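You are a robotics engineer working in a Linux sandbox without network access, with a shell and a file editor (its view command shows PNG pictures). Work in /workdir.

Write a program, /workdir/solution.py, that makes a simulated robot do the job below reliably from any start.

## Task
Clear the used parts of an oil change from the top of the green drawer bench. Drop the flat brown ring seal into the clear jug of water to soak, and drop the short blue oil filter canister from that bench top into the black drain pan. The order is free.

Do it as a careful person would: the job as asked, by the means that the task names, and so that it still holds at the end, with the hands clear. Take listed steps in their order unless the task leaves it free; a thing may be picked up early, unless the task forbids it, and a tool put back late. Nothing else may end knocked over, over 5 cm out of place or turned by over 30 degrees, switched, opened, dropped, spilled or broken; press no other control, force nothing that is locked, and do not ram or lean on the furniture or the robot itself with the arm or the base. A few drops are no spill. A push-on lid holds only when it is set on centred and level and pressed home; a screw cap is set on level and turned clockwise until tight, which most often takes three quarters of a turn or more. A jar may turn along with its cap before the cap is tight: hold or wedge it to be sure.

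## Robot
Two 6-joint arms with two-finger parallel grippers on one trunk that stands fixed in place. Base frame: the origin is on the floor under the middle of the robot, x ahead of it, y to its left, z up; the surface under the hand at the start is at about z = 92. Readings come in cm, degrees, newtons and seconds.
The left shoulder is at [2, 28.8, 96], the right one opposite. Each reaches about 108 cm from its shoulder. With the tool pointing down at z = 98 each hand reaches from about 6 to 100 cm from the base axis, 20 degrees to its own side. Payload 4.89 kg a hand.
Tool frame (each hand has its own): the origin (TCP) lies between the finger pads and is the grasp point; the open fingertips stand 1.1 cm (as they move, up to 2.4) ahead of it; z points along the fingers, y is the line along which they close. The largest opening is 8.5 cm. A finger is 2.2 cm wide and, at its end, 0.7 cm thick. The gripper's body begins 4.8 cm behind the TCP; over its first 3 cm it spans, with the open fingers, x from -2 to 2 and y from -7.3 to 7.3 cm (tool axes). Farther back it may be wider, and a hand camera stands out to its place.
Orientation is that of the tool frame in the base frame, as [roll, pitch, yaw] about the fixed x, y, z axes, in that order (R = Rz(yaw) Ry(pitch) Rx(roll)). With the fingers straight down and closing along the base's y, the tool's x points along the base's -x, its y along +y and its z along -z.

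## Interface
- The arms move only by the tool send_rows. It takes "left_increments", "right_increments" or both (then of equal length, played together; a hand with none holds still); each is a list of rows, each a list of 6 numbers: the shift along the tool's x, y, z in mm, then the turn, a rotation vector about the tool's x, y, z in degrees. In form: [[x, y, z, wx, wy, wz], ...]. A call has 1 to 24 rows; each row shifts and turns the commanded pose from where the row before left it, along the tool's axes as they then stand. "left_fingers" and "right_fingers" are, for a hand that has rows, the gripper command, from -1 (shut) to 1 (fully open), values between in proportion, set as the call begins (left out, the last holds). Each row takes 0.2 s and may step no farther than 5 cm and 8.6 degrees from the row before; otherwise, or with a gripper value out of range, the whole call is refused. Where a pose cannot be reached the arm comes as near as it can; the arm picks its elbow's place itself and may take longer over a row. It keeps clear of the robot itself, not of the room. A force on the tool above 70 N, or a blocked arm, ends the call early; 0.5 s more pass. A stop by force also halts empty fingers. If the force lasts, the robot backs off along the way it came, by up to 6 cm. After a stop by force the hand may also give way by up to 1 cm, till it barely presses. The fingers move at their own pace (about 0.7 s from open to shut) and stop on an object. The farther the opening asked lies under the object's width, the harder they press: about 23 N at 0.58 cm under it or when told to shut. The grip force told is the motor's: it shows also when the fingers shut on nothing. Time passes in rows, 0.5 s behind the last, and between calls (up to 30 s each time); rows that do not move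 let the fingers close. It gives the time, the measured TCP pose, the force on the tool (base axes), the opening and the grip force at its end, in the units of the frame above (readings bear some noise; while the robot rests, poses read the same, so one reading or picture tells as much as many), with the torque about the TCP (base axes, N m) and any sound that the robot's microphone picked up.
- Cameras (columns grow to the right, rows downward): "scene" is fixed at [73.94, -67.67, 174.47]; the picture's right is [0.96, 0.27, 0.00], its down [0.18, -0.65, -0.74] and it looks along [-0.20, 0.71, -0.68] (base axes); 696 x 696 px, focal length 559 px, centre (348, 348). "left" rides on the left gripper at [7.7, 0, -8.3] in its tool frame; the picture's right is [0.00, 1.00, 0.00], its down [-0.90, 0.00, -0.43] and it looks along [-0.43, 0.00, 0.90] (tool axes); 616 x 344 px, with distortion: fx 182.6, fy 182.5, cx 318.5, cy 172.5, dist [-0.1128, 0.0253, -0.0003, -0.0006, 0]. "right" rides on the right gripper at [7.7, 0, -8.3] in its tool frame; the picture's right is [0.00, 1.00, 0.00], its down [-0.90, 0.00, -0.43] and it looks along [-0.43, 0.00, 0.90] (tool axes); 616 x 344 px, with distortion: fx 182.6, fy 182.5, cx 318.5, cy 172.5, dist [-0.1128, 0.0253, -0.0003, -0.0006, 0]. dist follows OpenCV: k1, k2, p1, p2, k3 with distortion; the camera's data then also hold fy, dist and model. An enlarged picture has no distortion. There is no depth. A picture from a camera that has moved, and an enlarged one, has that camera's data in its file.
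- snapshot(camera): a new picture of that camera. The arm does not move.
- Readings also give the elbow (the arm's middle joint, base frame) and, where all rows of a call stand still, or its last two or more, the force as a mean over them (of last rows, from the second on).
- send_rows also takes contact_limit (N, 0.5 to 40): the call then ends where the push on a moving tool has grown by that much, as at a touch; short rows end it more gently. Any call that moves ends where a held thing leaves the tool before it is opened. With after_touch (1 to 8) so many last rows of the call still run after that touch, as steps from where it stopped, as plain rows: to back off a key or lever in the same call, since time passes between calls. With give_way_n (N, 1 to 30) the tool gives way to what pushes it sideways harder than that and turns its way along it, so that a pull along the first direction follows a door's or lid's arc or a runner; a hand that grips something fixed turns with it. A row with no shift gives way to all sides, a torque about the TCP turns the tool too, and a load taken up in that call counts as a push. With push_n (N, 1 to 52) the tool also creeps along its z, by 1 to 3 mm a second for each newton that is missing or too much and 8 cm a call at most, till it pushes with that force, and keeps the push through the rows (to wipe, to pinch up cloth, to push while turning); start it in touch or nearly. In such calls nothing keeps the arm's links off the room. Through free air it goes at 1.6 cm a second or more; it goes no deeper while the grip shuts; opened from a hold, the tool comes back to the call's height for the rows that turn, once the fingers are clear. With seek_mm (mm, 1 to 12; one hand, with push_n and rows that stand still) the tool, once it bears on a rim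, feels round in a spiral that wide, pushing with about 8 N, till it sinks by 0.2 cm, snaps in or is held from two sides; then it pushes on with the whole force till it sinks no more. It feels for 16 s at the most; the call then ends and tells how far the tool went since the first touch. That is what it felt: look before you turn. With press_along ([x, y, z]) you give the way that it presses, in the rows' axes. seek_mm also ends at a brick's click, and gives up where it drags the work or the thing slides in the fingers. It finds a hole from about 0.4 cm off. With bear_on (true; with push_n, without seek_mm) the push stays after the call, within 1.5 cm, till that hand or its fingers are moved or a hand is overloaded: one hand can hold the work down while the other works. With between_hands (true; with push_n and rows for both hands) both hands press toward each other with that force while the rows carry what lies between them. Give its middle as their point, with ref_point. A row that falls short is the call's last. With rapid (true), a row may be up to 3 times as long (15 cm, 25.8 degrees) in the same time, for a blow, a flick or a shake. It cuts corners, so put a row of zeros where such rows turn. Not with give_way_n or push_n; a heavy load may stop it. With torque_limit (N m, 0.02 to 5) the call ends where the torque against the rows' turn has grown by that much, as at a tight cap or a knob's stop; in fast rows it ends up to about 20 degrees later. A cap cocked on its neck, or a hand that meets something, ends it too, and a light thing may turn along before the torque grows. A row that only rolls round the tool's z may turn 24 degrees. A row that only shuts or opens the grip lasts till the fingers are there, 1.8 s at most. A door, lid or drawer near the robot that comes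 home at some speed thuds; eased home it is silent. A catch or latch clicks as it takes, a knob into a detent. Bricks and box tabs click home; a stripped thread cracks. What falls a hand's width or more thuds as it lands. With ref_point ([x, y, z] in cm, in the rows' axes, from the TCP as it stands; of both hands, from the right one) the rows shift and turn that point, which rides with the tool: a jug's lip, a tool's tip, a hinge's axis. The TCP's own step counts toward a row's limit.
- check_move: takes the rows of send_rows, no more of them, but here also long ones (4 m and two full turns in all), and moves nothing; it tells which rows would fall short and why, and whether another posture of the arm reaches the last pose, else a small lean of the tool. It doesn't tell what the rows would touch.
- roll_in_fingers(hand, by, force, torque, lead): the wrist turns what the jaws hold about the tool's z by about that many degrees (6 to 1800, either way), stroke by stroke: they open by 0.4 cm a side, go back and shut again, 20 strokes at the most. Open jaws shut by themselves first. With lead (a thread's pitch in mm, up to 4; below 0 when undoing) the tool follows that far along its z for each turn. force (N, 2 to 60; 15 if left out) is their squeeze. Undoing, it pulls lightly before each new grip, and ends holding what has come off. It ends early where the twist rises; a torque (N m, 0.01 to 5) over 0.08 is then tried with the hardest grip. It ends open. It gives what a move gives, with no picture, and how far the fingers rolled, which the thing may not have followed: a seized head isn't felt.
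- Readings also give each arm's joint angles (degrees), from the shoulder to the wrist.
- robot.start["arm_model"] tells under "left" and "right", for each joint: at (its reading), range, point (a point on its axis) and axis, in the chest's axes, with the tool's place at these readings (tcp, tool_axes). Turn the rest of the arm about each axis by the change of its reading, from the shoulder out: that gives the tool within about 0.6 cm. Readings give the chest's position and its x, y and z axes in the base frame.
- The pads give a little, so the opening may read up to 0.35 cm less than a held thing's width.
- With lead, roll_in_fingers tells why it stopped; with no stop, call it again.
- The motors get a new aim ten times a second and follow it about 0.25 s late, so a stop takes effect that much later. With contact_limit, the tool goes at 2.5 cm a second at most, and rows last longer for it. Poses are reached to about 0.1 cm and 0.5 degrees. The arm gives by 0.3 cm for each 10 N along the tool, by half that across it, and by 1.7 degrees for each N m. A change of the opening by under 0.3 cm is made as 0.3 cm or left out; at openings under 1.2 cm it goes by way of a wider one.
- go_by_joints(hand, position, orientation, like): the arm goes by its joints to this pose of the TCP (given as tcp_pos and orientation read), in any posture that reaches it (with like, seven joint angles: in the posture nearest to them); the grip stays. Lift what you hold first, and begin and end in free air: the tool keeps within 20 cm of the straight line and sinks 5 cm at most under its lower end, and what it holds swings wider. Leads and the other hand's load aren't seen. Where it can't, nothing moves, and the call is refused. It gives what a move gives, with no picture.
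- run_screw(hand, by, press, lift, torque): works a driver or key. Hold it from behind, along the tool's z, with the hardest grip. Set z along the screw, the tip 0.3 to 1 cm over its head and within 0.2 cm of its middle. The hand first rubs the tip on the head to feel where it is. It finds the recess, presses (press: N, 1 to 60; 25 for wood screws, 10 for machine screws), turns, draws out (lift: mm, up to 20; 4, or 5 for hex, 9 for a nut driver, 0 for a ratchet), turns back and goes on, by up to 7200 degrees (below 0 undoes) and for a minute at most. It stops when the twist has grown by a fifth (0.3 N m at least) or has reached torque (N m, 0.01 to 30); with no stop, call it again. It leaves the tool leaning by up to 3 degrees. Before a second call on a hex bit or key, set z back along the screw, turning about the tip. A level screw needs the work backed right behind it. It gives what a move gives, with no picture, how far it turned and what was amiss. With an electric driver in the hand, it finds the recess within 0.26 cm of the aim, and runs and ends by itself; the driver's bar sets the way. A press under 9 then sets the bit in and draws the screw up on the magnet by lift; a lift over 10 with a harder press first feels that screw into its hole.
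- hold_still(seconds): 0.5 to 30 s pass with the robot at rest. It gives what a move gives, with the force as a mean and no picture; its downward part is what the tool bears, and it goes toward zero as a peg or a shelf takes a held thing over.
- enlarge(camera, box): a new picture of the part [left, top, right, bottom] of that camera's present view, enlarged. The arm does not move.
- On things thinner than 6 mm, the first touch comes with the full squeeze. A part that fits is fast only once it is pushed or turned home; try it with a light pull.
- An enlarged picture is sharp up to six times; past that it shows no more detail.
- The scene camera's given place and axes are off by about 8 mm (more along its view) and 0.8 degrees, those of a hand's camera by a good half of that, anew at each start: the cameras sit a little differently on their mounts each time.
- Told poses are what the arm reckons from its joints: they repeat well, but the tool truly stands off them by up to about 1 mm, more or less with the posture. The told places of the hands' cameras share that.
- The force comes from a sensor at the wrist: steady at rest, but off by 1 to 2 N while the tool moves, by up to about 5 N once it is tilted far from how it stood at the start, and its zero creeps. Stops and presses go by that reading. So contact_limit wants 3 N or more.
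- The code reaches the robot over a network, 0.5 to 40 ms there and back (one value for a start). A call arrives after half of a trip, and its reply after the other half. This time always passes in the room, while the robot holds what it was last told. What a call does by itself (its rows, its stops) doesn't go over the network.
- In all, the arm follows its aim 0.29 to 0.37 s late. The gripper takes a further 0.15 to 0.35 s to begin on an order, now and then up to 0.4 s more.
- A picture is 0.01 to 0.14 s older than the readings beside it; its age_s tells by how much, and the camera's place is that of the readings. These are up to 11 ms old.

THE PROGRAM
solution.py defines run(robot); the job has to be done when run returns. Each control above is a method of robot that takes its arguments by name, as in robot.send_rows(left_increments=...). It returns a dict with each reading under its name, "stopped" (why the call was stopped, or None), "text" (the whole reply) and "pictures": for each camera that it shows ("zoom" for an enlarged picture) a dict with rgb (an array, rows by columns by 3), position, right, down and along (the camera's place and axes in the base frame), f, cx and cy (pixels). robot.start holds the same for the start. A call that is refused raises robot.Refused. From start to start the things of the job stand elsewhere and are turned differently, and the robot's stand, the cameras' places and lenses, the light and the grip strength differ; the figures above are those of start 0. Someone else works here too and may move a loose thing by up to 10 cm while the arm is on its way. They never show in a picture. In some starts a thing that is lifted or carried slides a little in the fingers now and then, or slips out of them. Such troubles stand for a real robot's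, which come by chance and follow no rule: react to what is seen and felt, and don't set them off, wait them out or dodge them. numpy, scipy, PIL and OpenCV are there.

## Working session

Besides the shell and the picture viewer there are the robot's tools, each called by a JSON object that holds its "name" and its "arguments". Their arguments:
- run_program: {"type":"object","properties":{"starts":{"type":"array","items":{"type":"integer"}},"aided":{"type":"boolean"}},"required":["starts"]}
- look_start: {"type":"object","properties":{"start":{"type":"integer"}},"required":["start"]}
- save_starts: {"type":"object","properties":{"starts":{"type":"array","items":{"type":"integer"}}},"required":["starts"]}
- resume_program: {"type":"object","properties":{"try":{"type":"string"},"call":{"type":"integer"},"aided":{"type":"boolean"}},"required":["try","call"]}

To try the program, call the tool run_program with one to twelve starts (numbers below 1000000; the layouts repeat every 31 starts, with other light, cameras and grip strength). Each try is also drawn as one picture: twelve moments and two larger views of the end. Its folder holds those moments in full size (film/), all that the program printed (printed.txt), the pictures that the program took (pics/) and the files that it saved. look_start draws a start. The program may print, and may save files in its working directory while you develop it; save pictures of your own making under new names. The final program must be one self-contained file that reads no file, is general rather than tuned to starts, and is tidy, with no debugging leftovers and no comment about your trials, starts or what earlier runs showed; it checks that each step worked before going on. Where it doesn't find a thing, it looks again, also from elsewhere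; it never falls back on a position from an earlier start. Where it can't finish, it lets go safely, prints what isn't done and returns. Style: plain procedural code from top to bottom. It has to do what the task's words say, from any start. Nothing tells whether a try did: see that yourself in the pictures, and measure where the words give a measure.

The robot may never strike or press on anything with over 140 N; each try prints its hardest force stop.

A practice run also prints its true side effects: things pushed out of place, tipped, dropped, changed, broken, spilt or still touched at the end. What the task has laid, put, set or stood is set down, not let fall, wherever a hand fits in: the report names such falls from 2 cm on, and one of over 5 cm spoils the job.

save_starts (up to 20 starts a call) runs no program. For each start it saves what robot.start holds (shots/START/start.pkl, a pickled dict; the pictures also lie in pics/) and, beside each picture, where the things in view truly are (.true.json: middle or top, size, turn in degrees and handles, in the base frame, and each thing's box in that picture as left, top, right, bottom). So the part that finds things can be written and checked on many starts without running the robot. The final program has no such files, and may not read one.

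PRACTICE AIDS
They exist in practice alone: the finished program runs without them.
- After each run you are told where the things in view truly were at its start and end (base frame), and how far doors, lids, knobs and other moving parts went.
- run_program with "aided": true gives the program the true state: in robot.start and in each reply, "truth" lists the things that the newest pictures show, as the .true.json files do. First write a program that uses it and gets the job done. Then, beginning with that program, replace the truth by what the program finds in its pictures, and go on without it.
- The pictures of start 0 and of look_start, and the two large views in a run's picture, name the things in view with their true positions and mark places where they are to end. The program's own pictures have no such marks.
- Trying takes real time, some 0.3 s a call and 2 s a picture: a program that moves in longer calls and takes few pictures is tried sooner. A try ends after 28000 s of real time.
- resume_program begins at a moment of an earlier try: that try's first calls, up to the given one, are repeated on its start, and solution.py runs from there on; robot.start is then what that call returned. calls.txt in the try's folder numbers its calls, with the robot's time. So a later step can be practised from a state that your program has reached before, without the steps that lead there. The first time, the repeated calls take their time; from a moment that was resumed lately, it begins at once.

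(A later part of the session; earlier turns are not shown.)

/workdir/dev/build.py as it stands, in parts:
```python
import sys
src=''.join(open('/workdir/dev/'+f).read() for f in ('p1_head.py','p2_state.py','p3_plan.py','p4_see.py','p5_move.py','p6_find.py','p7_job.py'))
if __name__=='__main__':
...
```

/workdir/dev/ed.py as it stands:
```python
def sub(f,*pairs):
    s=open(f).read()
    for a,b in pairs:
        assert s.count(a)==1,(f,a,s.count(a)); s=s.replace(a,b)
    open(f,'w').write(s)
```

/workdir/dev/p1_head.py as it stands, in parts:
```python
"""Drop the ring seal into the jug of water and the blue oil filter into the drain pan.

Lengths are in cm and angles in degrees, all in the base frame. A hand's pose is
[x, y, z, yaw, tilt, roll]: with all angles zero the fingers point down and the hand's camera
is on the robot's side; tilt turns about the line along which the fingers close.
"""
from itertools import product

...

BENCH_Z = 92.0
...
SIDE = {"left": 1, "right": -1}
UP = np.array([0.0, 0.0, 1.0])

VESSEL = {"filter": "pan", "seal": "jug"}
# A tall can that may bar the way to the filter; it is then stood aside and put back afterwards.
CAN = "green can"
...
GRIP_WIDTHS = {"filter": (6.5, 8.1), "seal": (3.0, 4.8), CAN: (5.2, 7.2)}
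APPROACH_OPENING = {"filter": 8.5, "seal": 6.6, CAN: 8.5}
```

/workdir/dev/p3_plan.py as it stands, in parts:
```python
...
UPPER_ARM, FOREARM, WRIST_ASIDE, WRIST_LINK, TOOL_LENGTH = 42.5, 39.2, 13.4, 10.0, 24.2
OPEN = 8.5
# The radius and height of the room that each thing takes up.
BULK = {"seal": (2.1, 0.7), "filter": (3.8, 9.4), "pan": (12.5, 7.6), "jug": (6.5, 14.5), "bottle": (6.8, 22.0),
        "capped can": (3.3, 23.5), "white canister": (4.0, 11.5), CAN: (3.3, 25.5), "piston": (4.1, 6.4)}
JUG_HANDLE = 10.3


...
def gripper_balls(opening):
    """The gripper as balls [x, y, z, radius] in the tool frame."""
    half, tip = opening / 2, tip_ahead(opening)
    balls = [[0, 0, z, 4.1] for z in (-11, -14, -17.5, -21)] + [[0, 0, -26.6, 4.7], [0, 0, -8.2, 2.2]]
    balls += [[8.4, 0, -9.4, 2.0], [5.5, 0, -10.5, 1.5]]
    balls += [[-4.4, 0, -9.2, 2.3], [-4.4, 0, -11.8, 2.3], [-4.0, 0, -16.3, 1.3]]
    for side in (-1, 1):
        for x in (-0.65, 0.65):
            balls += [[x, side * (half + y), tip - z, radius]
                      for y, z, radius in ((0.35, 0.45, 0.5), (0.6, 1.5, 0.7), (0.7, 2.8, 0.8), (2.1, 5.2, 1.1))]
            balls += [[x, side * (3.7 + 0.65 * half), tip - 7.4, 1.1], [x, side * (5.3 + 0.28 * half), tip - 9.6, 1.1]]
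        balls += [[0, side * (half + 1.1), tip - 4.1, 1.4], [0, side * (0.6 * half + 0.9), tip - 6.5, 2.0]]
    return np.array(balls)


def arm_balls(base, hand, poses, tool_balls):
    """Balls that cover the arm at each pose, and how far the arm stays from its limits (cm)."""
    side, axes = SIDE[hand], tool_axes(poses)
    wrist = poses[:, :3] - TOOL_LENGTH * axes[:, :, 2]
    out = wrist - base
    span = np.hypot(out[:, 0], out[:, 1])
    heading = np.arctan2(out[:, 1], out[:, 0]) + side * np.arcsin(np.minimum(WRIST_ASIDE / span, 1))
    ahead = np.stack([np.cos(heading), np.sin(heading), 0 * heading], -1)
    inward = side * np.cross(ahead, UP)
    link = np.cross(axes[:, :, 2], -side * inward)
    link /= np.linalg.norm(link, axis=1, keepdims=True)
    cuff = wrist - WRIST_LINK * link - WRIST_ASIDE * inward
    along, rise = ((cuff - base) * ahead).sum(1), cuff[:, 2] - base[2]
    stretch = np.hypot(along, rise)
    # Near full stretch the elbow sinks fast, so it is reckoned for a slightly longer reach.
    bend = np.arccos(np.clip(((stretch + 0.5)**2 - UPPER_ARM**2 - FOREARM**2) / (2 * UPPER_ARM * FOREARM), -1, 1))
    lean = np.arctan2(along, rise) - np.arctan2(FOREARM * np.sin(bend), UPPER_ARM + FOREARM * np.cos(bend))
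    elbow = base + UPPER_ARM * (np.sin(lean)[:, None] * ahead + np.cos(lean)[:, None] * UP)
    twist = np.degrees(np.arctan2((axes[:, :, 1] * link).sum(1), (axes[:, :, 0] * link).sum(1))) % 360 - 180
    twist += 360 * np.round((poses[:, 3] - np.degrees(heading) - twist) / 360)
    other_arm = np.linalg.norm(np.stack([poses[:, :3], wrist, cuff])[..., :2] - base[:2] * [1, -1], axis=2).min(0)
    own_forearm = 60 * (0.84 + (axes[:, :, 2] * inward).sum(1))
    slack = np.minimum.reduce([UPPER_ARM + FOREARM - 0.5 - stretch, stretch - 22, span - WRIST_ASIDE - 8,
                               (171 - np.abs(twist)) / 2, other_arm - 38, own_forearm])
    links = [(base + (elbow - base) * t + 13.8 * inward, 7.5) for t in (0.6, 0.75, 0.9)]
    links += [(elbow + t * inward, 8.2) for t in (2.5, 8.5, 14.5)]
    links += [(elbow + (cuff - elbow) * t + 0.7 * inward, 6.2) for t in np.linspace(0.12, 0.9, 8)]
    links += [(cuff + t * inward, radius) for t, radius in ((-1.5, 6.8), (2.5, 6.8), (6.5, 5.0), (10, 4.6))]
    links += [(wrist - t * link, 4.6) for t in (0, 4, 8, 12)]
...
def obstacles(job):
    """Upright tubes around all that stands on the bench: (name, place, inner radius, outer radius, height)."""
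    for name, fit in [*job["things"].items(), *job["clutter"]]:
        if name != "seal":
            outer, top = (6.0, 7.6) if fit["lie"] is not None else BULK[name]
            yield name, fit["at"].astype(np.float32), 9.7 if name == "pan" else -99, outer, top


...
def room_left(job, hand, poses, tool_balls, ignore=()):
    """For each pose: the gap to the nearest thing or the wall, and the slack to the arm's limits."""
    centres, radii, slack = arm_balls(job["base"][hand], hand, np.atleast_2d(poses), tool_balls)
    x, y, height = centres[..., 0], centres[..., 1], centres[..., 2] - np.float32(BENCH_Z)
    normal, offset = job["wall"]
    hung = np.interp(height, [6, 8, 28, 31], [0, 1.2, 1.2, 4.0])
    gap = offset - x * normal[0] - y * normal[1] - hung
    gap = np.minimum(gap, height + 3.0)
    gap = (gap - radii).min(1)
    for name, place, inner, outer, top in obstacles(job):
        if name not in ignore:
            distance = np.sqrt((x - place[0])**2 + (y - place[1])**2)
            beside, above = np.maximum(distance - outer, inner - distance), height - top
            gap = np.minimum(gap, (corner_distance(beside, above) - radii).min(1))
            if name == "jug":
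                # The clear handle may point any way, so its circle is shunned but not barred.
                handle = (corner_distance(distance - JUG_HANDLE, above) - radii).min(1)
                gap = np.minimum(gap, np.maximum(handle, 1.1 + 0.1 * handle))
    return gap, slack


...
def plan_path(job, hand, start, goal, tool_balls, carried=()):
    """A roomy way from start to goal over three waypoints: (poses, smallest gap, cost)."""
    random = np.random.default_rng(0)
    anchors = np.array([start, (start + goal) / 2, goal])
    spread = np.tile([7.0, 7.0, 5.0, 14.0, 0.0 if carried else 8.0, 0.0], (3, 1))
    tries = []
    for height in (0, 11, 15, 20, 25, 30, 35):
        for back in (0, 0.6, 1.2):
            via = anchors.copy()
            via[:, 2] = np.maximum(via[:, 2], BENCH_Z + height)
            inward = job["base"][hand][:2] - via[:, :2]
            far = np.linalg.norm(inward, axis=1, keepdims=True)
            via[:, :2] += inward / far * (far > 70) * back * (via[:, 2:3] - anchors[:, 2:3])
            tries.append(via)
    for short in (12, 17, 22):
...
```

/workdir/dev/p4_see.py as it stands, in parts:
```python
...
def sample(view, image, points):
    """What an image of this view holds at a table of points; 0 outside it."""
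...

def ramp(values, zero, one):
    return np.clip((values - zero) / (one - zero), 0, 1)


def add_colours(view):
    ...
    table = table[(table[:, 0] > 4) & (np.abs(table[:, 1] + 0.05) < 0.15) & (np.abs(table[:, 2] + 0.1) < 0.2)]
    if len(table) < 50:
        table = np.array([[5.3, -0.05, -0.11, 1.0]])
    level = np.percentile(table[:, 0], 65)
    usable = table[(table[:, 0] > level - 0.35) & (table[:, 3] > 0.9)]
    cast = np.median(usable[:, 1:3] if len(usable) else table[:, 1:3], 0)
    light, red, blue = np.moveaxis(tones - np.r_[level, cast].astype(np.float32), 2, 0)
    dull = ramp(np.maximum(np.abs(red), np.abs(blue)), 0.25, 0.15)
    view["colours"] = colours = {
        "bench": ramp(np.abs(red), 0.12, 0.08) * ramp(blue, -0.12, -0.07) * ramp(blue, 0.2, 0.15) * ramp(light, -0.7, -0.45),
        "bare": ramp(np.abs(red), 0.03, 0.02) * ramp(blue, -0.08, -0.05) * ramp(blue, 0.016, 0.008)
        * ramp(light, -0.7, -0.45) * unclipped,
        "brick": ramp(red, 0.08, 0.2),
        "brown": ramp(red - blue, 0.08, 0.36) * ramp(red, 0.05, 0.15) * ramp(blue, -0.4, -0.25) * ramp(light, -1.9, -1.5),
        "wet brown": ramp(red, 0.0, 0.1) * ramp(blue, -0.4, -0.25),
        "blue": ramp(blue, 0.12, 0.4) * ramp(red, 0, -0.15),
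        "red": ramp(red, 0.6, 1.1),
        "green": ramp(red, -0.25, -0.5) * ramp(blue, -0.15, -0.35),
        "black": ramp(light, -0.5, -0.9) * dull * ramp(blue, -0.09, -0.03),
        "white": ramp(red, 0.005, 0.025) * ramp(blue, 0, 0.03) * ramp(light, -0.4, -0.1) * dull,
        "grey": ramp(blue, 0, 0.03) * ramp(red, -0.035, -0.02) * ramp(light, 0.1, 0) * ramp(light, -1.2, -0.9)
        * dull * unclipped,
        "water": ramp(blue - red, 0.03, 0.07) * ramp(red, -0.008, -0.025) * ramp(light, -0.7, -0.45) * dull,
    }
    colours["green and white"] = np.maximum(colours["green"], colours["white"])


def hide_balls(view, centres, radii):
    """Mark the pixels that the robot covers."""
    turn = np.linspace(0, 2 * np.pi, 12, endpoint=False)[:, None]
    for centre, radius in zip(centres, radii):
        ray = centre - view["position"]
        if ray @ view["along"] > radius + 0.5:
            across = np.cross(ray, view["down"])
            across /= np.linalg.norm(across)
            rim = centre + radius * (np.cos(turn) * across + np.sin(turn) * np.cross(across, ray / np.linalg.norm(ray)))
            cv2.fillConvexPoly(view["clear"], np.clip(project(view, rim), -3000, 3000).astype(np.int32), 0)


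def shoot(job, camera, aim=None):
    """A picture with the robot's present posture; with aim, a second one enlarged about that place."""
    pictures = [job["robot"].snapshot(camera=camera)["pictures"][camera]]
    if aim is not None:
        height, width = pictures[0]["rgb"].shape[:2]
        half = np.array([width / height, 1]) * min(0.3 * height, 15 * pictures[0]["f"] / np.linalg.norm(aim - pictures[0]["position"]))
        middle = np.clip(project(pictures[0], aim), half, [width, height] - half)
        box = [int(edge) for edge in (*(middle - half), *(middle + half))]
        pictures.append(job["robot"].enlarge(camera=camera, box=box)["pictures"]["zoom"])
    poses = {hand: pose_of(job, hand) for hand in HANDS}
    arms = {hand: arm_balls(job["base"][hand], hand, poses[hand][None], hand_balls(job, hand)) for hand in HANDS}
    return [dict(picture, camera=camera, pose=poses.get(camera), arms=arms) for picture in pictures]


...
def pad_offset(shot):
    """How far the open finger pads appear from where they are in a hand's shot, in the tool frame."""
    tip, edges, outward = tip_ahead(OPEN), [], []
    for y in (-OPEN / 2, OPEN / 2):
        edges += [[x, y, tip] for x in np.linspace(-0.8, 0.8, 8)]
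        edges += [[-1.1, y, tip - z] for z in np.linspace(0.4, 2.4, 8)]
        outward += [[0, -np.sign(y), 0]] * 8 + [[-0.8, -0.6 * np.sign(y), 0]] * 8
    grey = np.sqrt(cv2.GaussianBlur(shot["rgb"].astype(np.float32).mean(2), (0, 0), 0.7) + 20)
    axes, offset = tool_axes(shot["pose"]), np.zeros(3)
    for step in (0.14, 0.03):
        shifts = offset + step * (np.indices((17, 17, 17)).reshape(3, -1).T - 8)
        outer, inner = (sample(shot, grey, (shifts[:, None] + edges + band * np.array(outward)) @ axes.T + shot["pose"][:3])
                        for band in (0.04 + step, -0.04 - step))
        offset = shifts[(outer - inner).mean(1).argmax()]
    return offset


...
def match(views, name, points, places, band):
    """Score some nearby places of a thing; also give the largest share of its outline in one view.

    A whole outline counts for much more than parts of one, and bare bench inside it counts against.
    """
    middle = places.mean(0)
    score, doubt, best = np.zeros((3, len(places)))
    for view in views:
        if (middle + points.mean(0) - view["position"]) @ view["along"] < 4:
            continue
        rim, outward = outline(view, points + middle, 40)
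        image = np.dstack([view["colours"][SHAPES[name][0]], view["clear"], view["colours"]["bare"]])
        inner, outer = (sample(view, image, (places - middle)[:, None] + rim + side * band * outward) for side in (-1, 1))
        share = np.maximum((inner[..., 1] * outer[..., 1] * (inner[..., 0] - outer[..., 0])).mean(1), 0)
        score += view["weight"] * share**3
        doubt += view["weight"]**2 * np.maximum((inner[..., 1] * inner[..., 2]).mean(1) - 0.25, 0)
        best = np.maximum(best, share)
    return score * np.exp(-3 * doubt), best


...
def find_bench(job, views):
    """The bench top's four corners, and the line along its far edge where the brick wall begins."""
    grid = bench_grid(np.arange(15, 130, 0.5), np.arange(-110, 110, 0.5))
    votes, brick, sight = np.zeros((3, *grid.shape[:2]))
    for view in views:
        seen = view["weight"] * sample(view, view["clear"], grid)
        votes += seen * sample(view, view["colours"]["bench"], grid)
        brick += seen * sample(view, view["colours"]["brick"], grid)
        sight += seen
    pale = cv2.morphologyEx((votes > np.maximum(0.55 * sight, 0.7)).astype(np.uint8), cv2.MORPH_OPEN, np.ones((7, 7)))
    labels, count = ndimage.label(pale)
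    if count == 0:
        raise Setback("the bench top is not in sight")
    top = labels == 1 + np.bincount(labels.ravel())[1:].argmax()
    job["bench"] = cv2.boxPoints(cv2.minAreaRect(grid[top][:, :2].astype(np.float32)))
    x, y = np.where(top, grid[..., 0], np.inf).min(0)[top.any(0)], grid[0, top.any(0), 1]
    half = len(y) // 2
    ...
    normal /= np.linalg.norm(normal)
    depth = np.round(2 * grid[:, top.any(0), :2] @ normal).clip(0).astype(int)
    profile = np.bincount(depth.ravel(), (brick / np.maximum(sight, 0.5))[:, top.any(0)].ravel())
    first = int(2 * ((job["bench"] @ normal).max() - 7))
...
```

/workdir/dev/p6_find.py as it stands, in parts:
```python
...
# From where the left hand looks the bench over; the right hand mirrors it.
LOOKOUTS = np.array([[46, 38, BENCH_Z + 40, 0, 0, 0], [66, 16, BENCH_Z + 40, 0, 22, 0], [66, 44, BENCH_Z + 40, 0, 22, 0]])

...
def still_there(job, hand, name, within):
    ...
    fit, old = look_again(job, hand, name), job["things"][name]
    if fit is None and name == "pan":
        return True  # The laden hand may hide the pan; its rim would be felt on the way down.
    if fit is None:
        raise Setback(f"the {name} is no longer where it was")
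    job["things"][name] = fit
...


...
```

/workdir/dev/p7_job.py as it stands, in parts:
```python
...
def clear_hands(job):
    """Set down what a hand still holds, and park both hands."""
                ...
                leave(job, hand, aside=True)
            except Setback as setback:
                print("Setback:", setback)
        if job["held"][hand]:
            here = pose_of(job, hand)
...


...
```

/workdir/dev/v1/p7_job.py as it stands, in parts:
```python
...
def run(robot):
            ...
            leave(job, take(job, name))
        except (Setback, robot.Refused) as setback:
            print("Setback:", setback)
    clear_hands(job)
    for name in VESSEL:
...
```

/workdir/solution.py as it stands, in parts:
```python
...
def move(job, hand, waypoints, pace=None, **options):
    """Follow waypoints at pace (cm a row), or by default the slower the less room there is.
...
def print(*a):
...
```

View /workdir/runs/021_start1280/film.png

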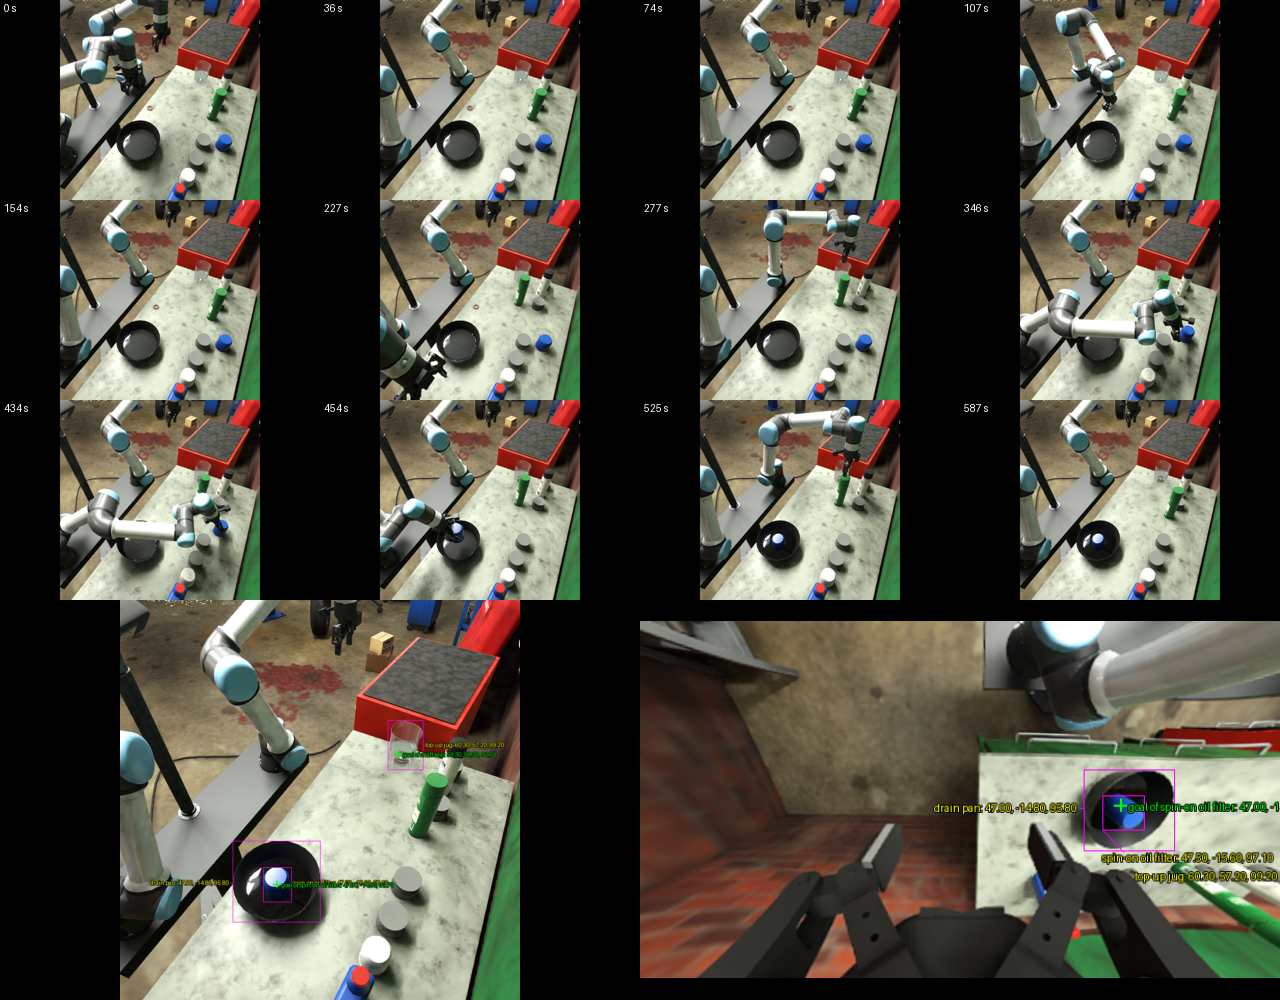

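```bash
cd /workdir/dev; python3 - <<'E'
from ed import sub
sub('p6_find.py',('''    if fit is None and name == "pan":
        return True  # The laden hand may hide the pan; its rim would be felt on the way down.
''','''    if name == "pan" and (fit is None or fit["score"] < 0.2):
        return True  # The laden hand may hide most of the pan; its rim would be felt on the way down.
'''))
sub('p4_see.py',('(brick / np.maximum(sight, 0.5))[:, top.any(0)].ravel())','(brick / np.maximum(sight, 0.5))[:, top.any(0)].ravel(), 400)'))
sub('p7_job.py',('''        except Setback as setback:
            print("Setback:", setback)
    clear_hands(job)''','''        except (Setback, robot.Refused) as setback:
            print("Setback:", setback)
    clear_hands(job)'''))
E
python3 build.py; awk 'length>120{print FILENAME": "FNR": "length}' p*.py; python3 -m pyflakes ../solution.py 2>&1 | head; python3 -m pycodestyle --max-line-length=120 ../solution.py 2>&1 | head -20; sed -n '/^# -* choosing/,$p' ../solution.py
```

```text
994 lines
p4_see.py: 65: 125
p4_see.py: 69: 122
p4_see.py: 100: 135
p4_see.py: 132: 124
p4_see.py: 185: 122
p6_find.py: 9: 122
python3.13: No module named pyflakes
python3.13: No module named pycodestyle
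# ---------------------------------------------------------------- choosing how to take and leave a part

YAWS = np.arange(-260, 261, 10)
LEAST_GAP = 0.3
UNFIT = 150
PAN_FLOOR = 0.5
# The height from which a thing is lowered onto the bench.
SET_DOWN = 6.5


def grip_table(name, fit):
    """The grips [height, yaw, tilt, roll, slant of the way in] that suit a part, and how far each figure may stray."""
    if name == "seal":
        choices, spread = ([0.1], YAWS, range(-40, 41, 10), [0]), [0, 5, 0, 0, 0]
    elif fit["lie"] is None:
        heights = BULK[name][1] - np.array([3.2, 2.4, 1.8])
        choices, spread = (heights, YAWS, range(-70, 71, 5), [0]), [0.5, 7, 6, 0, 25]
    else:
        choices = [4.2], fit["lie"] + np.arange(-360, 360, 180), range(-30, 31, 10), range(-30, 31, 15)
        spread = [0, 0, 6, 8, 10]
    return np.array([[*grip, grip[2]] for grip in product(*choices)], float), np.array(spread)


def rate_grips(job, hand, name, grips, backs):
    """For each grip: the poses at these distances back along its way in, and a cost.

    The cost favours room, and after that plain, deep grips from above, unlike any that met something.
    """
    count, balls = len(grips), gripper_balls(APPROACH_OPENING[name])
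    poses = np.c_[job["things"][name]["at"] + grips[:, :1] * UP, grips[:, 1:4]]
    if name == "seal":
        tips = np.c_[0.5 * np.sign(grips[:, 2]), np.zeros(count), np.full(count, tip_ahead(4.0))]
        poses[:, :3] -= np.einsum("nij,nj->ni", tool_axes(poses), tips)
    way_in = tool_axes(np.c_[poses[:, :4], grips[:, 4], poses[:, 5]])[:, :, 2]
    lines = poses[:, None] - np.array(backs)[:, None] * np.c_[way_in, np.zeros((count, 3))][:, None]
    cost = unease(*room_left(job, hand, lines.reshape(-1, 6), balls, [name])).reshape(count, -1)
    cost = cost.max(1) + cost.mean(1)
    if backs[-1] > 0:
        cost += 0.3 * unease(*room_left(job, hand, lines[:, -1], balls))
    if name == CAN:
        # The can is not turned on its way, so the same grip has to suit its goal too.
        at_goal = np.c_[np.tile(job["can goal"][:2], (count, 1)), poses[:, 2:]]
        cost += sum(unease(*room_left(job, hand, raised(at_goal, height), balls, [name])) for height in (0, SET_DOWN))
    cost += sum(5.0 * (travel(poses - pose) < 6) for pose in job["bumped"])
    cost += (0.3 if name == "seal" else 0.04) * np.abs(grips[:, 2:4]).sum(1) + 0.005 * np.abs(grips[:, 1])
    return lines, cost + 0.6 * grips[:, 0] + 0.02 * np.abs(grips[:, 4] - grips[:, 2])


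def good_grips(job, hand, name):
    """A few unlike grips for this hand, each improved by trial: (cost, poses from the grip back to the standoff)."""
    table, spread = grip_table(name, job["things"][name])
    cost, random = rate_grips(job, hand, name, table, [0])[1], np.random.default_rng(0)
    for _ in range(6):
        if cost.min() > 3 * UNFIT:
            return
        grip = table[cost.argmin()]
        cost[(np.abs(table[:, 1:4] - grip[1:4]) < [25, 17, 17]).all(1)] = np.inf
        for scale in (1.3, 1, 0.6, 0.3):
            grips = np.r_[[grip], grip + scale * spread * random.normal(size=(70, 5))].clip(table.min(0), table.max(0))
            grips[:, 4] = grips[:, 4].clip(grips[:, 2] - 45, grips[:, 2] + 45)
            lines, costs = rate_grips(job, hand, name, grips, np.linspace(0, 8.5, 5))
            grip = grips[costs.argmin()]
        yield costs.min(), lines[costs.argmin()]


def choose_lift(job, hand, name, grasp, balls):
    """The pose to which a part is first lifted, leaning away from what stands close."""
    poses = np.array([grasp + [x, y, 2, 0, 0, 0] for x, y in product((0, -1.2, 1.2), repeat=2)])
    return poses[np.argmin(unease(*room_left(job, hand, poses, balls, [name])) + 2 * travel(poses - grasp))]


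def load_balls(job, name, grasp):
    """The part as balls in the frame of the tool that takes it at this pose."""
    fit = job["things"][name]
    points = (solid(name, fit["lie"])[::4] + fit["at"] - grasp[:3]) @ tool_axes(grasp)
    return np.c_[points, np.full(len(points), 0.3)]


def free_spots(job, name, width):
    """Places up to width from the robot's middle line where a thing can stand, clear of the edges and all else."""
    others = [(fit["at"], BULK[other][0]) for other, fit in [*job["things"].items(), *job["clutter"]] if other != name]
    spots = np.array(list(product(range(42, 75, 4), range(-width, width + 1, 6))))
    spots = [spot for spot in spots
             if inside_bench(job, spot) > 10 and all(apart(spot, place) > radius + 9 for place, radius in others)]
    if not spots:
        raise Setback(f"there is no free spot for the {name}")
    return spots


def choose_release(job, hand, name, grasp, load, aside=False):
    """Where to let a thing go, at its goal or aside on the bench: (cost, pose above the place, pose at it)."""
    yaws, angles, entered = grasp[3:4] if name == CAN else YAWS[::2], grasp[4:], []
    if aside or name == CAN:
        spots = free_spots(job, name, 24) if aside else [job["can goal"][:2]]
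        places, top = [(*spot, grasp[2], 0.1 * apart(spot, grasp)) for spot in spots], grasp[2] + SET_DOWN
    elif name == "seal":
        places, top = [(*job["things"]["jug"]["at"][:2], BENCH_Z + 13.8, 0)], BENCH_Z + 21
        angles, entered = (0, 0), ["jug"]
    else:
        offsets = [(0, 0)] + [(3.5 * np.cos(turn), 3.5 * np.sin(turn)) for turn in np.arange(8) * np.pi / 4]
        places = [(*(job["things"]["pan"]["at"][:2] + offset), grasp[2] + PAN_FLOOR + fall,
                   4 * fall + 0.3 * np.hypot(*offset)) for offset in offsets for fall in (0, 2.5)]
        top = grasp[2] + BULK["pan"][1] + 4
    table = np.array([[*place, yaw, *angles, cost] for *place, cost in places for yaw in yaws])
    poses, above = table[:, :6], np.c_[table[:, :2], np.full(len(table), top), table[:, 3:6]]
    balls = np.concatenate([gripper_balls(APPROACH_OPENING[name]), load])
    cost = (table[:, 6] + 0.02 * np.abs(poses[:, 3] - grasp[3])
            + unease(*room_left(job, hand, above, balls, [name]))
            + unease(*room_left(job, hand, poses, balls, [name, *entered])))
    return cost.min(), above[cost.argmin()], poses[cost.argmin()]


def cost_of(choice):
    return choice[0]


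def choose_grasp(job, name):
    """The hand and grip with the most room for coming, taking and carrying: (hand, way to the standoff, grip)."""
    balls, choices, plans = gripper_balls(APPROACH_OPENING[name]), [], []
    for hand in HANDS:
        for coming, line in good_grips(job, hand, name):
            load = load_balls(job, name, line[0])
            leaving, above, _ = choose_release(job, hand, name, line[0], load)
            if leaving > UNFIT:
                leaving, above, _ = choose_release(job, hand, name, line[0], load, aside=True)
                leaving += UNFIT
            choices.append((coming + leaving, hand, line, np.r_[balls, load], above))
    for cost, hand, line, laden, above in sorted(choices, key=cost_of):
        path, gap, effort = plan_path(job, hand, pose_of(job, hand), line[-1], balls)
        lifted = choose_lift(job, hand, name, line[0], laden)
        _, carry_gap, carry_effort = plan_path(job, hand, lifted, above, laden, [name])
        if min(gap, carry_gap, least_gap(job, hand, line, balls, [name])) > LEAST_GAP:
            plans.append((cost + 0.03 * (effort + carry_effort), hand, path, line[0]))
            if len(plans) == 4:
                break
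    if not plans:
        raise NoRoom(f"there is no room for a hand at the {name}")
    return min(plans, key=cost_of)[1:]


def spot_for_can(job):
    """A near, free spot at which the can is out of the way of the arm that then takes the filter to the pan."""
    things = {name: fit for name, fit in job["things"].items() if name != CAN}
    hand, path, grasp = choose_grasp(dict(job, things=things), "filter")
    poses = dense(np.array([*path, grasp, np.r_[things["pan"]["at"][:2], raised(grasp, 12)[2:]]]), 3)
    centres, radii, _ = arm_balls(job["base"][hand], hand, poses, gripper_balls(OPEN))
    spots, (outer, top) = np.array(free_spots(job, CAN, 54)), BULK[CAN]
    beside = np.linalg.norm(centres[..., :2] - spots[:, None, None], axis=3) - outer
    gaps = (corner_distance(beside, centres[..., 2] - BENCH_Z - top) - radii).min((1, 2))
    return spots[np.argmin(np.linalg.norm(spots - job["things"][CAN]["at"][:2], axis=1) + 10 * (5 - gaps).clip(0))]


# ---------------------------------------------------------------- the job

MOST_TRIES = 15


def come_near(job, name):
    """Bring an open hand before a part and aim it by a close look: (hand, standoff, grip)."""
    for _ in range(4):
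        hand, path, grasp = choose_grasp(job, name)
        park(job, HANDS[1 - HANDS.index(hand)])
        planned = job["things"][name]["at"]
        set_fingers(job, hand, APPROACH_OPENING[name])
        try:
            go(job, hand, path[1:])
        except Setback:
            job["bumped"].append(grasp)
            raise
        if still_there(job, hand, name, 1.5):
            line = np.linspace(path[-1], grasp, 6) + np.r_[job["things"][name]["at"] - planned, 0, 0, 0]
            if least_gap(job, hand, line, hand_balls(job, hand), [name]) > LEAST_GAP:
                return hand, line[0], line[-1]
    raise Setback(f"no hand could be aimed at the {name}")


def take(job, name):
    """Pick a part up; gives the hand that holds it."""
    hand, standoff, grasp = come_near(job, name)
    try:
        if move(job, hand, [standoff, raised(grasp, 0.5 * (name == "seal"))], 0.5, contact_limit=5):
            job["bumped"].append(grasp)
            raise Setback(f"the hand met something on its way onto the {name}")
        if name in VESSEL and not still_there(job, hand, name, 1.0):
            raise Setback(f"the {name} is not between the fingers")
        if name == "seal":
            if not move(job, hand, [raised(grasp, -1.5)], 0.12, contact_limit=4):
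                raise Setback("the fingers did not feel the bench")
            closing_drop = tip_ahead(3.8) - tip_ahead(APPROACH_OPENING[name])
            move(job, hand, [raised(pose_of(job, hand), closing_drop + 0.1)], 0.3)
        grasp = pose_of(job, hand)
        if not GRIP_WIDTHS[name][0] < set_fingers(job, hand, 0) < GRIP_WIDTHS[name][1]:
            raise Setback(f"the fingers missed the {name}")
    except Setback:
        set_fingers(job, hand, APPROACH_OPENING[name])
        move(job, hand, [standoff], 0.8)
        raise
    job["held"][hand], job["load"][hand], job["grasp"] = name, load_balls(job, name, grasp), grasp
    go(job, hand, [choose_lift(job, hand, name, grasp, hand_balls(job, hand))], 0.5)
    return hand


def leave(job, hand, aside=False):
    """Carry what a hand holds to its goal, or aside to a free spot, lower it and let it go."""
    name = job["held"][hand]
    into_jug = name == "seal" and not aside
    for _ in range(4):
        cost, above, place = choose_release(job, hand, name, job["grasp"], job["load"][hand], aside)
        path, gap, _ = plan_path(job, hand, pose_of(job, hand), above, hand_balls(job, hand), [name])
        if cost > UNFIT or gap < 0:
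            raise Setback(f"the {hand} hand has no free way with the {name}")
        go(job, hand, path[1:])
        if name in VESSEL and not aside and not still_there(job, hand, VESSEL[name], 3.0):
            continue
        if into_jug:
            above[:2] = place[:2] = job["things"]["jug"]["at"][:2]
        check_hold(job, hand, move(job, hand, [above, raised(place, -0.6)], 0.45, contact_limit=4))
        low_enough = pose_of(job, hand)[2] < place[2] + (1 if into_jug else 5)
        if low_enough and (not into_jug or still_there(job, hand, "jug", 1.5)):
            set_fingers(job, hand, 5.5 if name == "seal" else OPEN)
            forget_load(job, hand)
            go(job, hand, [above], 1.0)
            return
        go(job, hand, [above], 1.0)
    raise Setback(f"the {name} could not be lowered into place")


def clear_hands(job):
    """Set down what a hand still holds, and park both hands."""
    for hand in HANDS:
        if job["held"][hand]:
            try:
                leave(job, hand, aside=True)
            except Setback as setback:
                print("Setback:", setback)
        if job["held"][hand]:
            here = pose_of(job, hand)
            move(job, hand, [raised(here, job["grasp"][2] - here[2])], 0.45, contact_limit=4)
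            set_fingers(job, hand, APPROACH_OPENING[job["held"][hand]])
            forget_load(job, hand)
        park(job, hand)


def deliver(job, name, may_shift_can):
    """Bring a thing to where it belongs. If there is no room at the filter, the can may be stood aside instead."""
    job["can goal"] = job["can home"]
    try:
        hand = take(job, name)
    except NoRoom:
        if not (name == "filter" and may_shift_can and CAN in job["things"]):
            raise
        job["can goal"] = spot_for_can(job)
        if job["can home"] is None:
            job["can home"] = job["things"][CAN]["at"]
        hand = take(job, CAN)
    leave(job, hand)


def new_job(robot):
    """All that the program knows of the robot and the bench, as it stands at the start."""
    start = robot.start
    job = {
        "robot": robot,
        "reading": start,
        "base": {hand: np.add(start["chest position"], start["arm_model"][hand]["point"][0]) for hand in HANDS},
        "yaw": dict.fromkeys(HANDS, 0.0),
        "held": dict.fromkeys(HANDS),
        "load": dict.fromkeys(HANDS, np.zeros((0, 4))),
        "camera error": {},
        "wall": (np.array([1.0, 0.0]), 200.0),
        "things": {},
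        "clutter": [],
        "bumped": [],
        "can home": None,
    }
    job["pad offsets"] = {hand: [pad_offset(dict(start["pictures"][hand], pose=pose_of(job, hand)))] for hand in HANDS}
    return job


def run(robot):
    """Look, move one thing and look again, until both parts are seen in their vessels."""
    job = new_job(robot)
    tries, waiting = dict.fromkeys([*VESSEL, CAN], 0), list(VESSEL)
    for number in range(50):
        try:
            clear_hands(job)
            survey(job, number)
            waiting = [name for name in tries if not delivered(job, name)]
            due = [name for name in waiting if tries[name] < MOST_TRIES]
            if not due:
                break
            name = min((name for name in due if name != CAN), key=tries.get, default=CAN)
            missing = [needed for needed in (name, "pan", "jug") if needed not in job["things"]]
            tries[name] += 4 if missing else 1
            if missing:
                raise Setback(f"the {missing[0]} is not in sight")
            deliver(job, name, tries[name] > 1)
        except (Setback, robot.Refused) as setback:
            print("Setback:", setback)
    clear_hands(job)
    for name, vessel in VESSEL.items():
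        print(f"Not done: the {name} is not seen in the {vessel}." if name in waiting
              else f"Done: the {name} is in the {vessel}.")
    if CAN in waiting:
        print(f"Not done: the {CAN} is not seen back at its place.")
```

```bash
cd /workdir/dev; python3 - <<'E'
from ed import sub
sub('p1_head.py',('''drain pan.

Lengths''','''drain pan.

The job runs in rounds. Each round looks the bench over, finds the parts, the vessels and what else
stands there, and then moves one thing along a way that keeps the whole arm clear. It ends when a
look shows both parts in their vessels. The dict `job` carries all that is known from step to step.

Lengths'''),
('''VESSEL = {"filter"''','''OPEN = 8.5

VESSEL = {"filter"'''),('''UP = np.array([0.0, 0.0, 1.0])

OPEN''','''UP = np.array([0.0, 0.0, 1.0])
OPEN'''),
('{"filter": 8.5, "seal": 6.6, CAN: 8.5}','{"filter": OPEN, "seal": 6.6, CAN: OPEN}'))
sub('p3_plan.py',('OPEN = 8.5\n',''),
('JUG_HANDLE = 10.3\n','JUG_HANDLE_REACH, PAN_INSIDE = 10.3, 9.7\n'),
('distance - JUG_HANDLE,','distance - JUG_HANDLE_REACH,'),
('9.7 if name == "pan" else -99','PAN_INSIDE if name == "pan" else -99'),
('''"""The gripper as balls [x, y, z, radius] in the tool frame."""''','''"""The gripper as balls [x, y, z, radius] in the tool frame: body, camera, fittings and fingers."""'''),
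('''    wrist = poses[:, :3] - TOOL_LENGTH''','''    # The upper arm and forearm swing in an upright plane through the base; the wrist stands beside it.
    wrist = poses[:, :3] - TOOL_LENGTH'''),
('''    other_arm = np.linalg.norm(''','''    # The limits: the reach, the last joint's range, the other arm and the hand's own forearm.
    other_arm = np.linalg.norm('''),
('''    hung = np.interp(''','''    # A tool board and its tools stand out from the wall, the more the higher up.
    hung = np.interp('''),
('''    tries = []
    for height''','''    # The first guesses go over at several heights, or rise and sink just short of the goal.
    tries = []
    for height'''),
('''    for _ in range(6):
        tries[..., 2]''','''    # The best guesses are kept and varied, by less each time.
    for _ in range(6):
        tries[..., 2]'''))
sub('p4_see.py',
('''        "bench": ramp(np.abs(red), 0.12, 0.08) * ramp(blue, -0.12, -0.07) * ramp(blue, 0.2, 0.15) * ramp(light, -0.7, -0.45),
        "bare": ramp(np.abs(red), 0.03, 0.02) * ramp(blue, -0.08, -0.05) * ramp(blue, 0.016, 0.008)
        * ramp(light, -0.7, -0.45) * unclipped,
''','''        "bench": pale * ramp(np.abs(red), 0.12, 0.08) * ramp(blue, -0.12, -0.07) * ramp(blue, 0.2, 0.15),
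        "bare": pale * ramp(np.abs(red), 0.03, 0.02) * ramp(blue, -0.08, -0.05) * ramp(blue, 0.016, 0.008) * unclipped,
'''),
('''    view["colours"] = colours = {''','''    pale, warm = ramp(light, -0.7, -0.45), ramp(blue, -0.4, -0.25)
    view["colours"] = colours = {'''),
('''ramp(red, 0.05, 0.15) * ramp(blue, -0.4, -0.25) * ramp(light, -1.9, -1.5),''','''ramp(red, 0.05, 0.15) * ramp(light, -1.9, -1.5) * warm,'''),
('''"wet brown": ramp(red, 0.0, 0.1) * ramp(blue, -0.4, -0.25),''','''"wet brown": ramp(red, 0.0, 0.1) * warm,'''),
('''        "grey": ramp(blue, 0, 0.03) * ramp(red, -0.035, -0.02) * ramp(light, 0.1, 0) * ramp(light, -1.2, -0.9)
        * dull * unclipped,
        "water": ramp(blue - red, 0.03, 0.07) * ramp(red, -0.008, -0.025) * ramp(light, -0.7, -0.45) * dull,''',
'''        "grey": (ramp(blue, 0, 0.03) * ramp(red, -0.035, -0.02) * ramp(light, 0.1, 0) * ramp(light, -1.2, -0.9)
                 * dull * unclipped),
        "water": pale * ramp(blue - red, 0.03, 0.07) * ramp(red, -0.008, -0.025) * dull,'''),
('''def ramp(values, zero, one):
''','''def ramp(values, zero, one):
    """0 at zero, 1 at one, and in proportion between them."""
'''),
('''            rim = centre + radius * (np.cos(turn) * across + np.sin(turn) * np.cross(across, ray / np.linalg.norm(ray)))
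''','''            upward = np.cross(across, ray / np.linalg.norm(ray))
            rim = centre + radius * (np.cos(turn) * across + np.sin(turn) * upward)
'''),
('''        half = np.array([width / height, 1]) * min(0.3 * height, 15 * pictures[0]["f"] / np.linalg.norm(aim - pictures[0]["position"]))
''','''        pixels_per_cm = pictures[0]["f"] / np.linalg.norm(aim - pictures[0]["position"])
        half = np.array([width / height, 1]) * min(0.3 * height, 15 * pixels_per_cm)
'''),
('''        outer, inner = (sample(shot, grey, (shifts[:, None] + edges + band * np.array(outward)) @ axes.T + shot["pose"][:3])
                        for band in (0.04 + step, -0.04 - step))
''','''        pads, band = shifts[:, None] + edges, (0.04 + step) * np.array(outward)
        outer, inner = (sample(shot, grey, (pads + side * band) @ axes.T + shot["pose"][:3]) for side in (1, -1))
'''),
('''        inner, outer = (sample(view, image, (places - middle)[:, None] + rim + side * band * outward) for side in (-1, 1))
''','''        rims = (places - middle)[:, None] + rim
        inner, outer = (sample(view, image, rims + side * band * outward) for side in (-1, 1))
'''))
sub('p6_find.py',('''LOOKOUTS = np.array([[46, 38, BENCH_Z + 40, 0, 0, 0], [66, 16, BENCH_Z + 40, 0, 22, 0], [66, 44, BENCH_Z + 40, 0, 22, 0]])''',
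'''LOOKOUTS = np.array([[x, y, BENCH_Z + 40, 0, tilt, 0] for x, y, tilt in ((46, 38, 0), (66, 16, 22), (66, 44, 22))])'''))
sub('p7_job.py',('''LEAST_GAP = 0.3
UNFIT = 150
PAN_FLOOR = 0.5
# The height from which a thing is lowered onto the bench.
SET_DOWN = 6.5
''','''# The least gap that a planned move may leave, and the cost from which a pose counts as unfit.
LEAST_GAP, UNFIT = 0.3, 150
# Heights over the bench: of the pan's floor, and from which a thing is lowered onto the bench.
PAN_FLOOR, SET_DOWN = 0.5, 6.5
# Heights of the hand over the bench as it brings the seal: above the jug, and just inside its rim.
OVER_JUG, IN_JUG = 21, 13.8
'''),
('BENCH_Z + 13.8, 0)], BENCH_Z + 21','BENCH_Z + IN_JUG, 0)], BENCH_Z + OVER_JUG'),
('''        if name == "seal":
            if not move(''','''        if name == "seal":
            # The flat seal is taken low: feel for the bench, then rise by what the tips sink as they shut.
            if not move('''))
E
python3 build.py; awk 'length>120{print FILENAME": "FNR": "length}' p*.py; python3 - <<'E'
import ast,re
s=open('/workdir/solution.py').read(); t=ast.parse(s)
for n in t.body:
    names=[n.name] if isinstance(n,(ast.FunctionDef,ast.ClassDef)) else [x.id for x in ast.walk(n.targets[0]) if isinstance(x,ast.Name)] if isinstance(n,ast.Assign) else []
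    for k in names:
        if len(re.findall(r'\b'+k+r'\b',s))<2: print('unused',k)
L=s.split('\n')
for i,l in enumerate(L):
    if l.startswith(('def ','class ','# ---')) and not (L[i-1]=='' and L[i-2]=='' and L[i-3]!=''): print('blank',i+1,l)
E
sed -n 1,60p ../solution.py
```

```text
1009 lines
unused run
"""Drop the ring seal into the jug of water and the blue oil filter into the drain pan.

The job runs in rounds. Each round looks the bench over, finds the parts, the vessels and what else
stands there, and then moves one thing along a way that keeps the whole arm clear. It ends when a
look shows both parts in their vessels. The dict `job` carries all that is known from step to step.

Lengths are in cm and angles in degrees, all in the base frame. A hand's pose is
[x, y, z, yaw, tilt, roll]: with all angles zero the fingers point down and the hand's camera
is on the robot's side; tilt turns about the line along which the fingers close.
"""
from itertools import product

import cv2
import numpy as np
from scipy import ndimage
from scipy.spatial.transform import Rotation

BENCH_Z = 92.0
HANDS = ("left", "right")
SIDE = {"left": 1, "right": -1}
UP = np.array([0.0, 0.0, 1.0])
OPEN = 8.5

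VESSEL = {"filter": "pan", "seal": "jug"}
# A tall can that may bar the way to the filter; it is then stood aside and put back afterwards.
CAN = "green can"
# For each thing: the openings between which the fingers hold it, and the opening to come at it with.
GRIP_WIDTHS = {"filter": (6.5, 8.1), "seal": (3.0, 4.8), CAN: (5.2, 7.2)}
APPROACH_OPENING = {"filter": OPEN, "seal": 6.6, CAN: OPEN}


class Setback(Exception):
    """A step did not work; the job goes on from a new look at the bench."""


class NoRoom(Setback):
    """Neither hand can get at a thing without touching something else."""


def pose_of(job, hand):
    """The hand's measured pose, with the yaw counted on from where it last stood."""
    reading = job["reading"]
    axes = Rotation.from_euler("xyz", reading[hand + "_orientation"], degrees=True).as_matrix()
    yaw, roll, tilt = Rotation.from_matrix(axes * [-1, 1, -1]).as_euler("ZXY", degrees=True)
    yaw += 360 * round((job["yaw"][hand] - yaw) / 360)
    return np.array([*reading[hand + "_tcp_pos"], yaw, -tilt, roll])


def hand_balls(job, hand):
    """The gripper as it now stands, with what it holds."""
    return np.concatenate([gripper_balls(job["reading"][hand + "_grip_width"]), job["load"][hand]])


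# ---------------------------------------------------------------- the arm and what it may touch

UPPER_ARM, FOREARM, WRIST_ASIDE, WRIST_LINK, TOOL_LENGTH = 42.5, 39.2, 13.4, 10.0, 24.2
# The radius and height of the room that each thing takes up.
BULK = {"seal": (2.1, 0.7), "filter": (3.8, 9.4), "pan": (12.5, 7.6), "jug": (6.5, 14.5), "bottle": (6.8, 22.0),
        "capped can": (3.3, 23.5), "white canister": (4.0, 11.5), CAN: (3.3, 25.5), "piston": (4.1, 6.4)}
JUG_HANDLE_REACH, PAN_INSIDE = 10.3, 9.7
```

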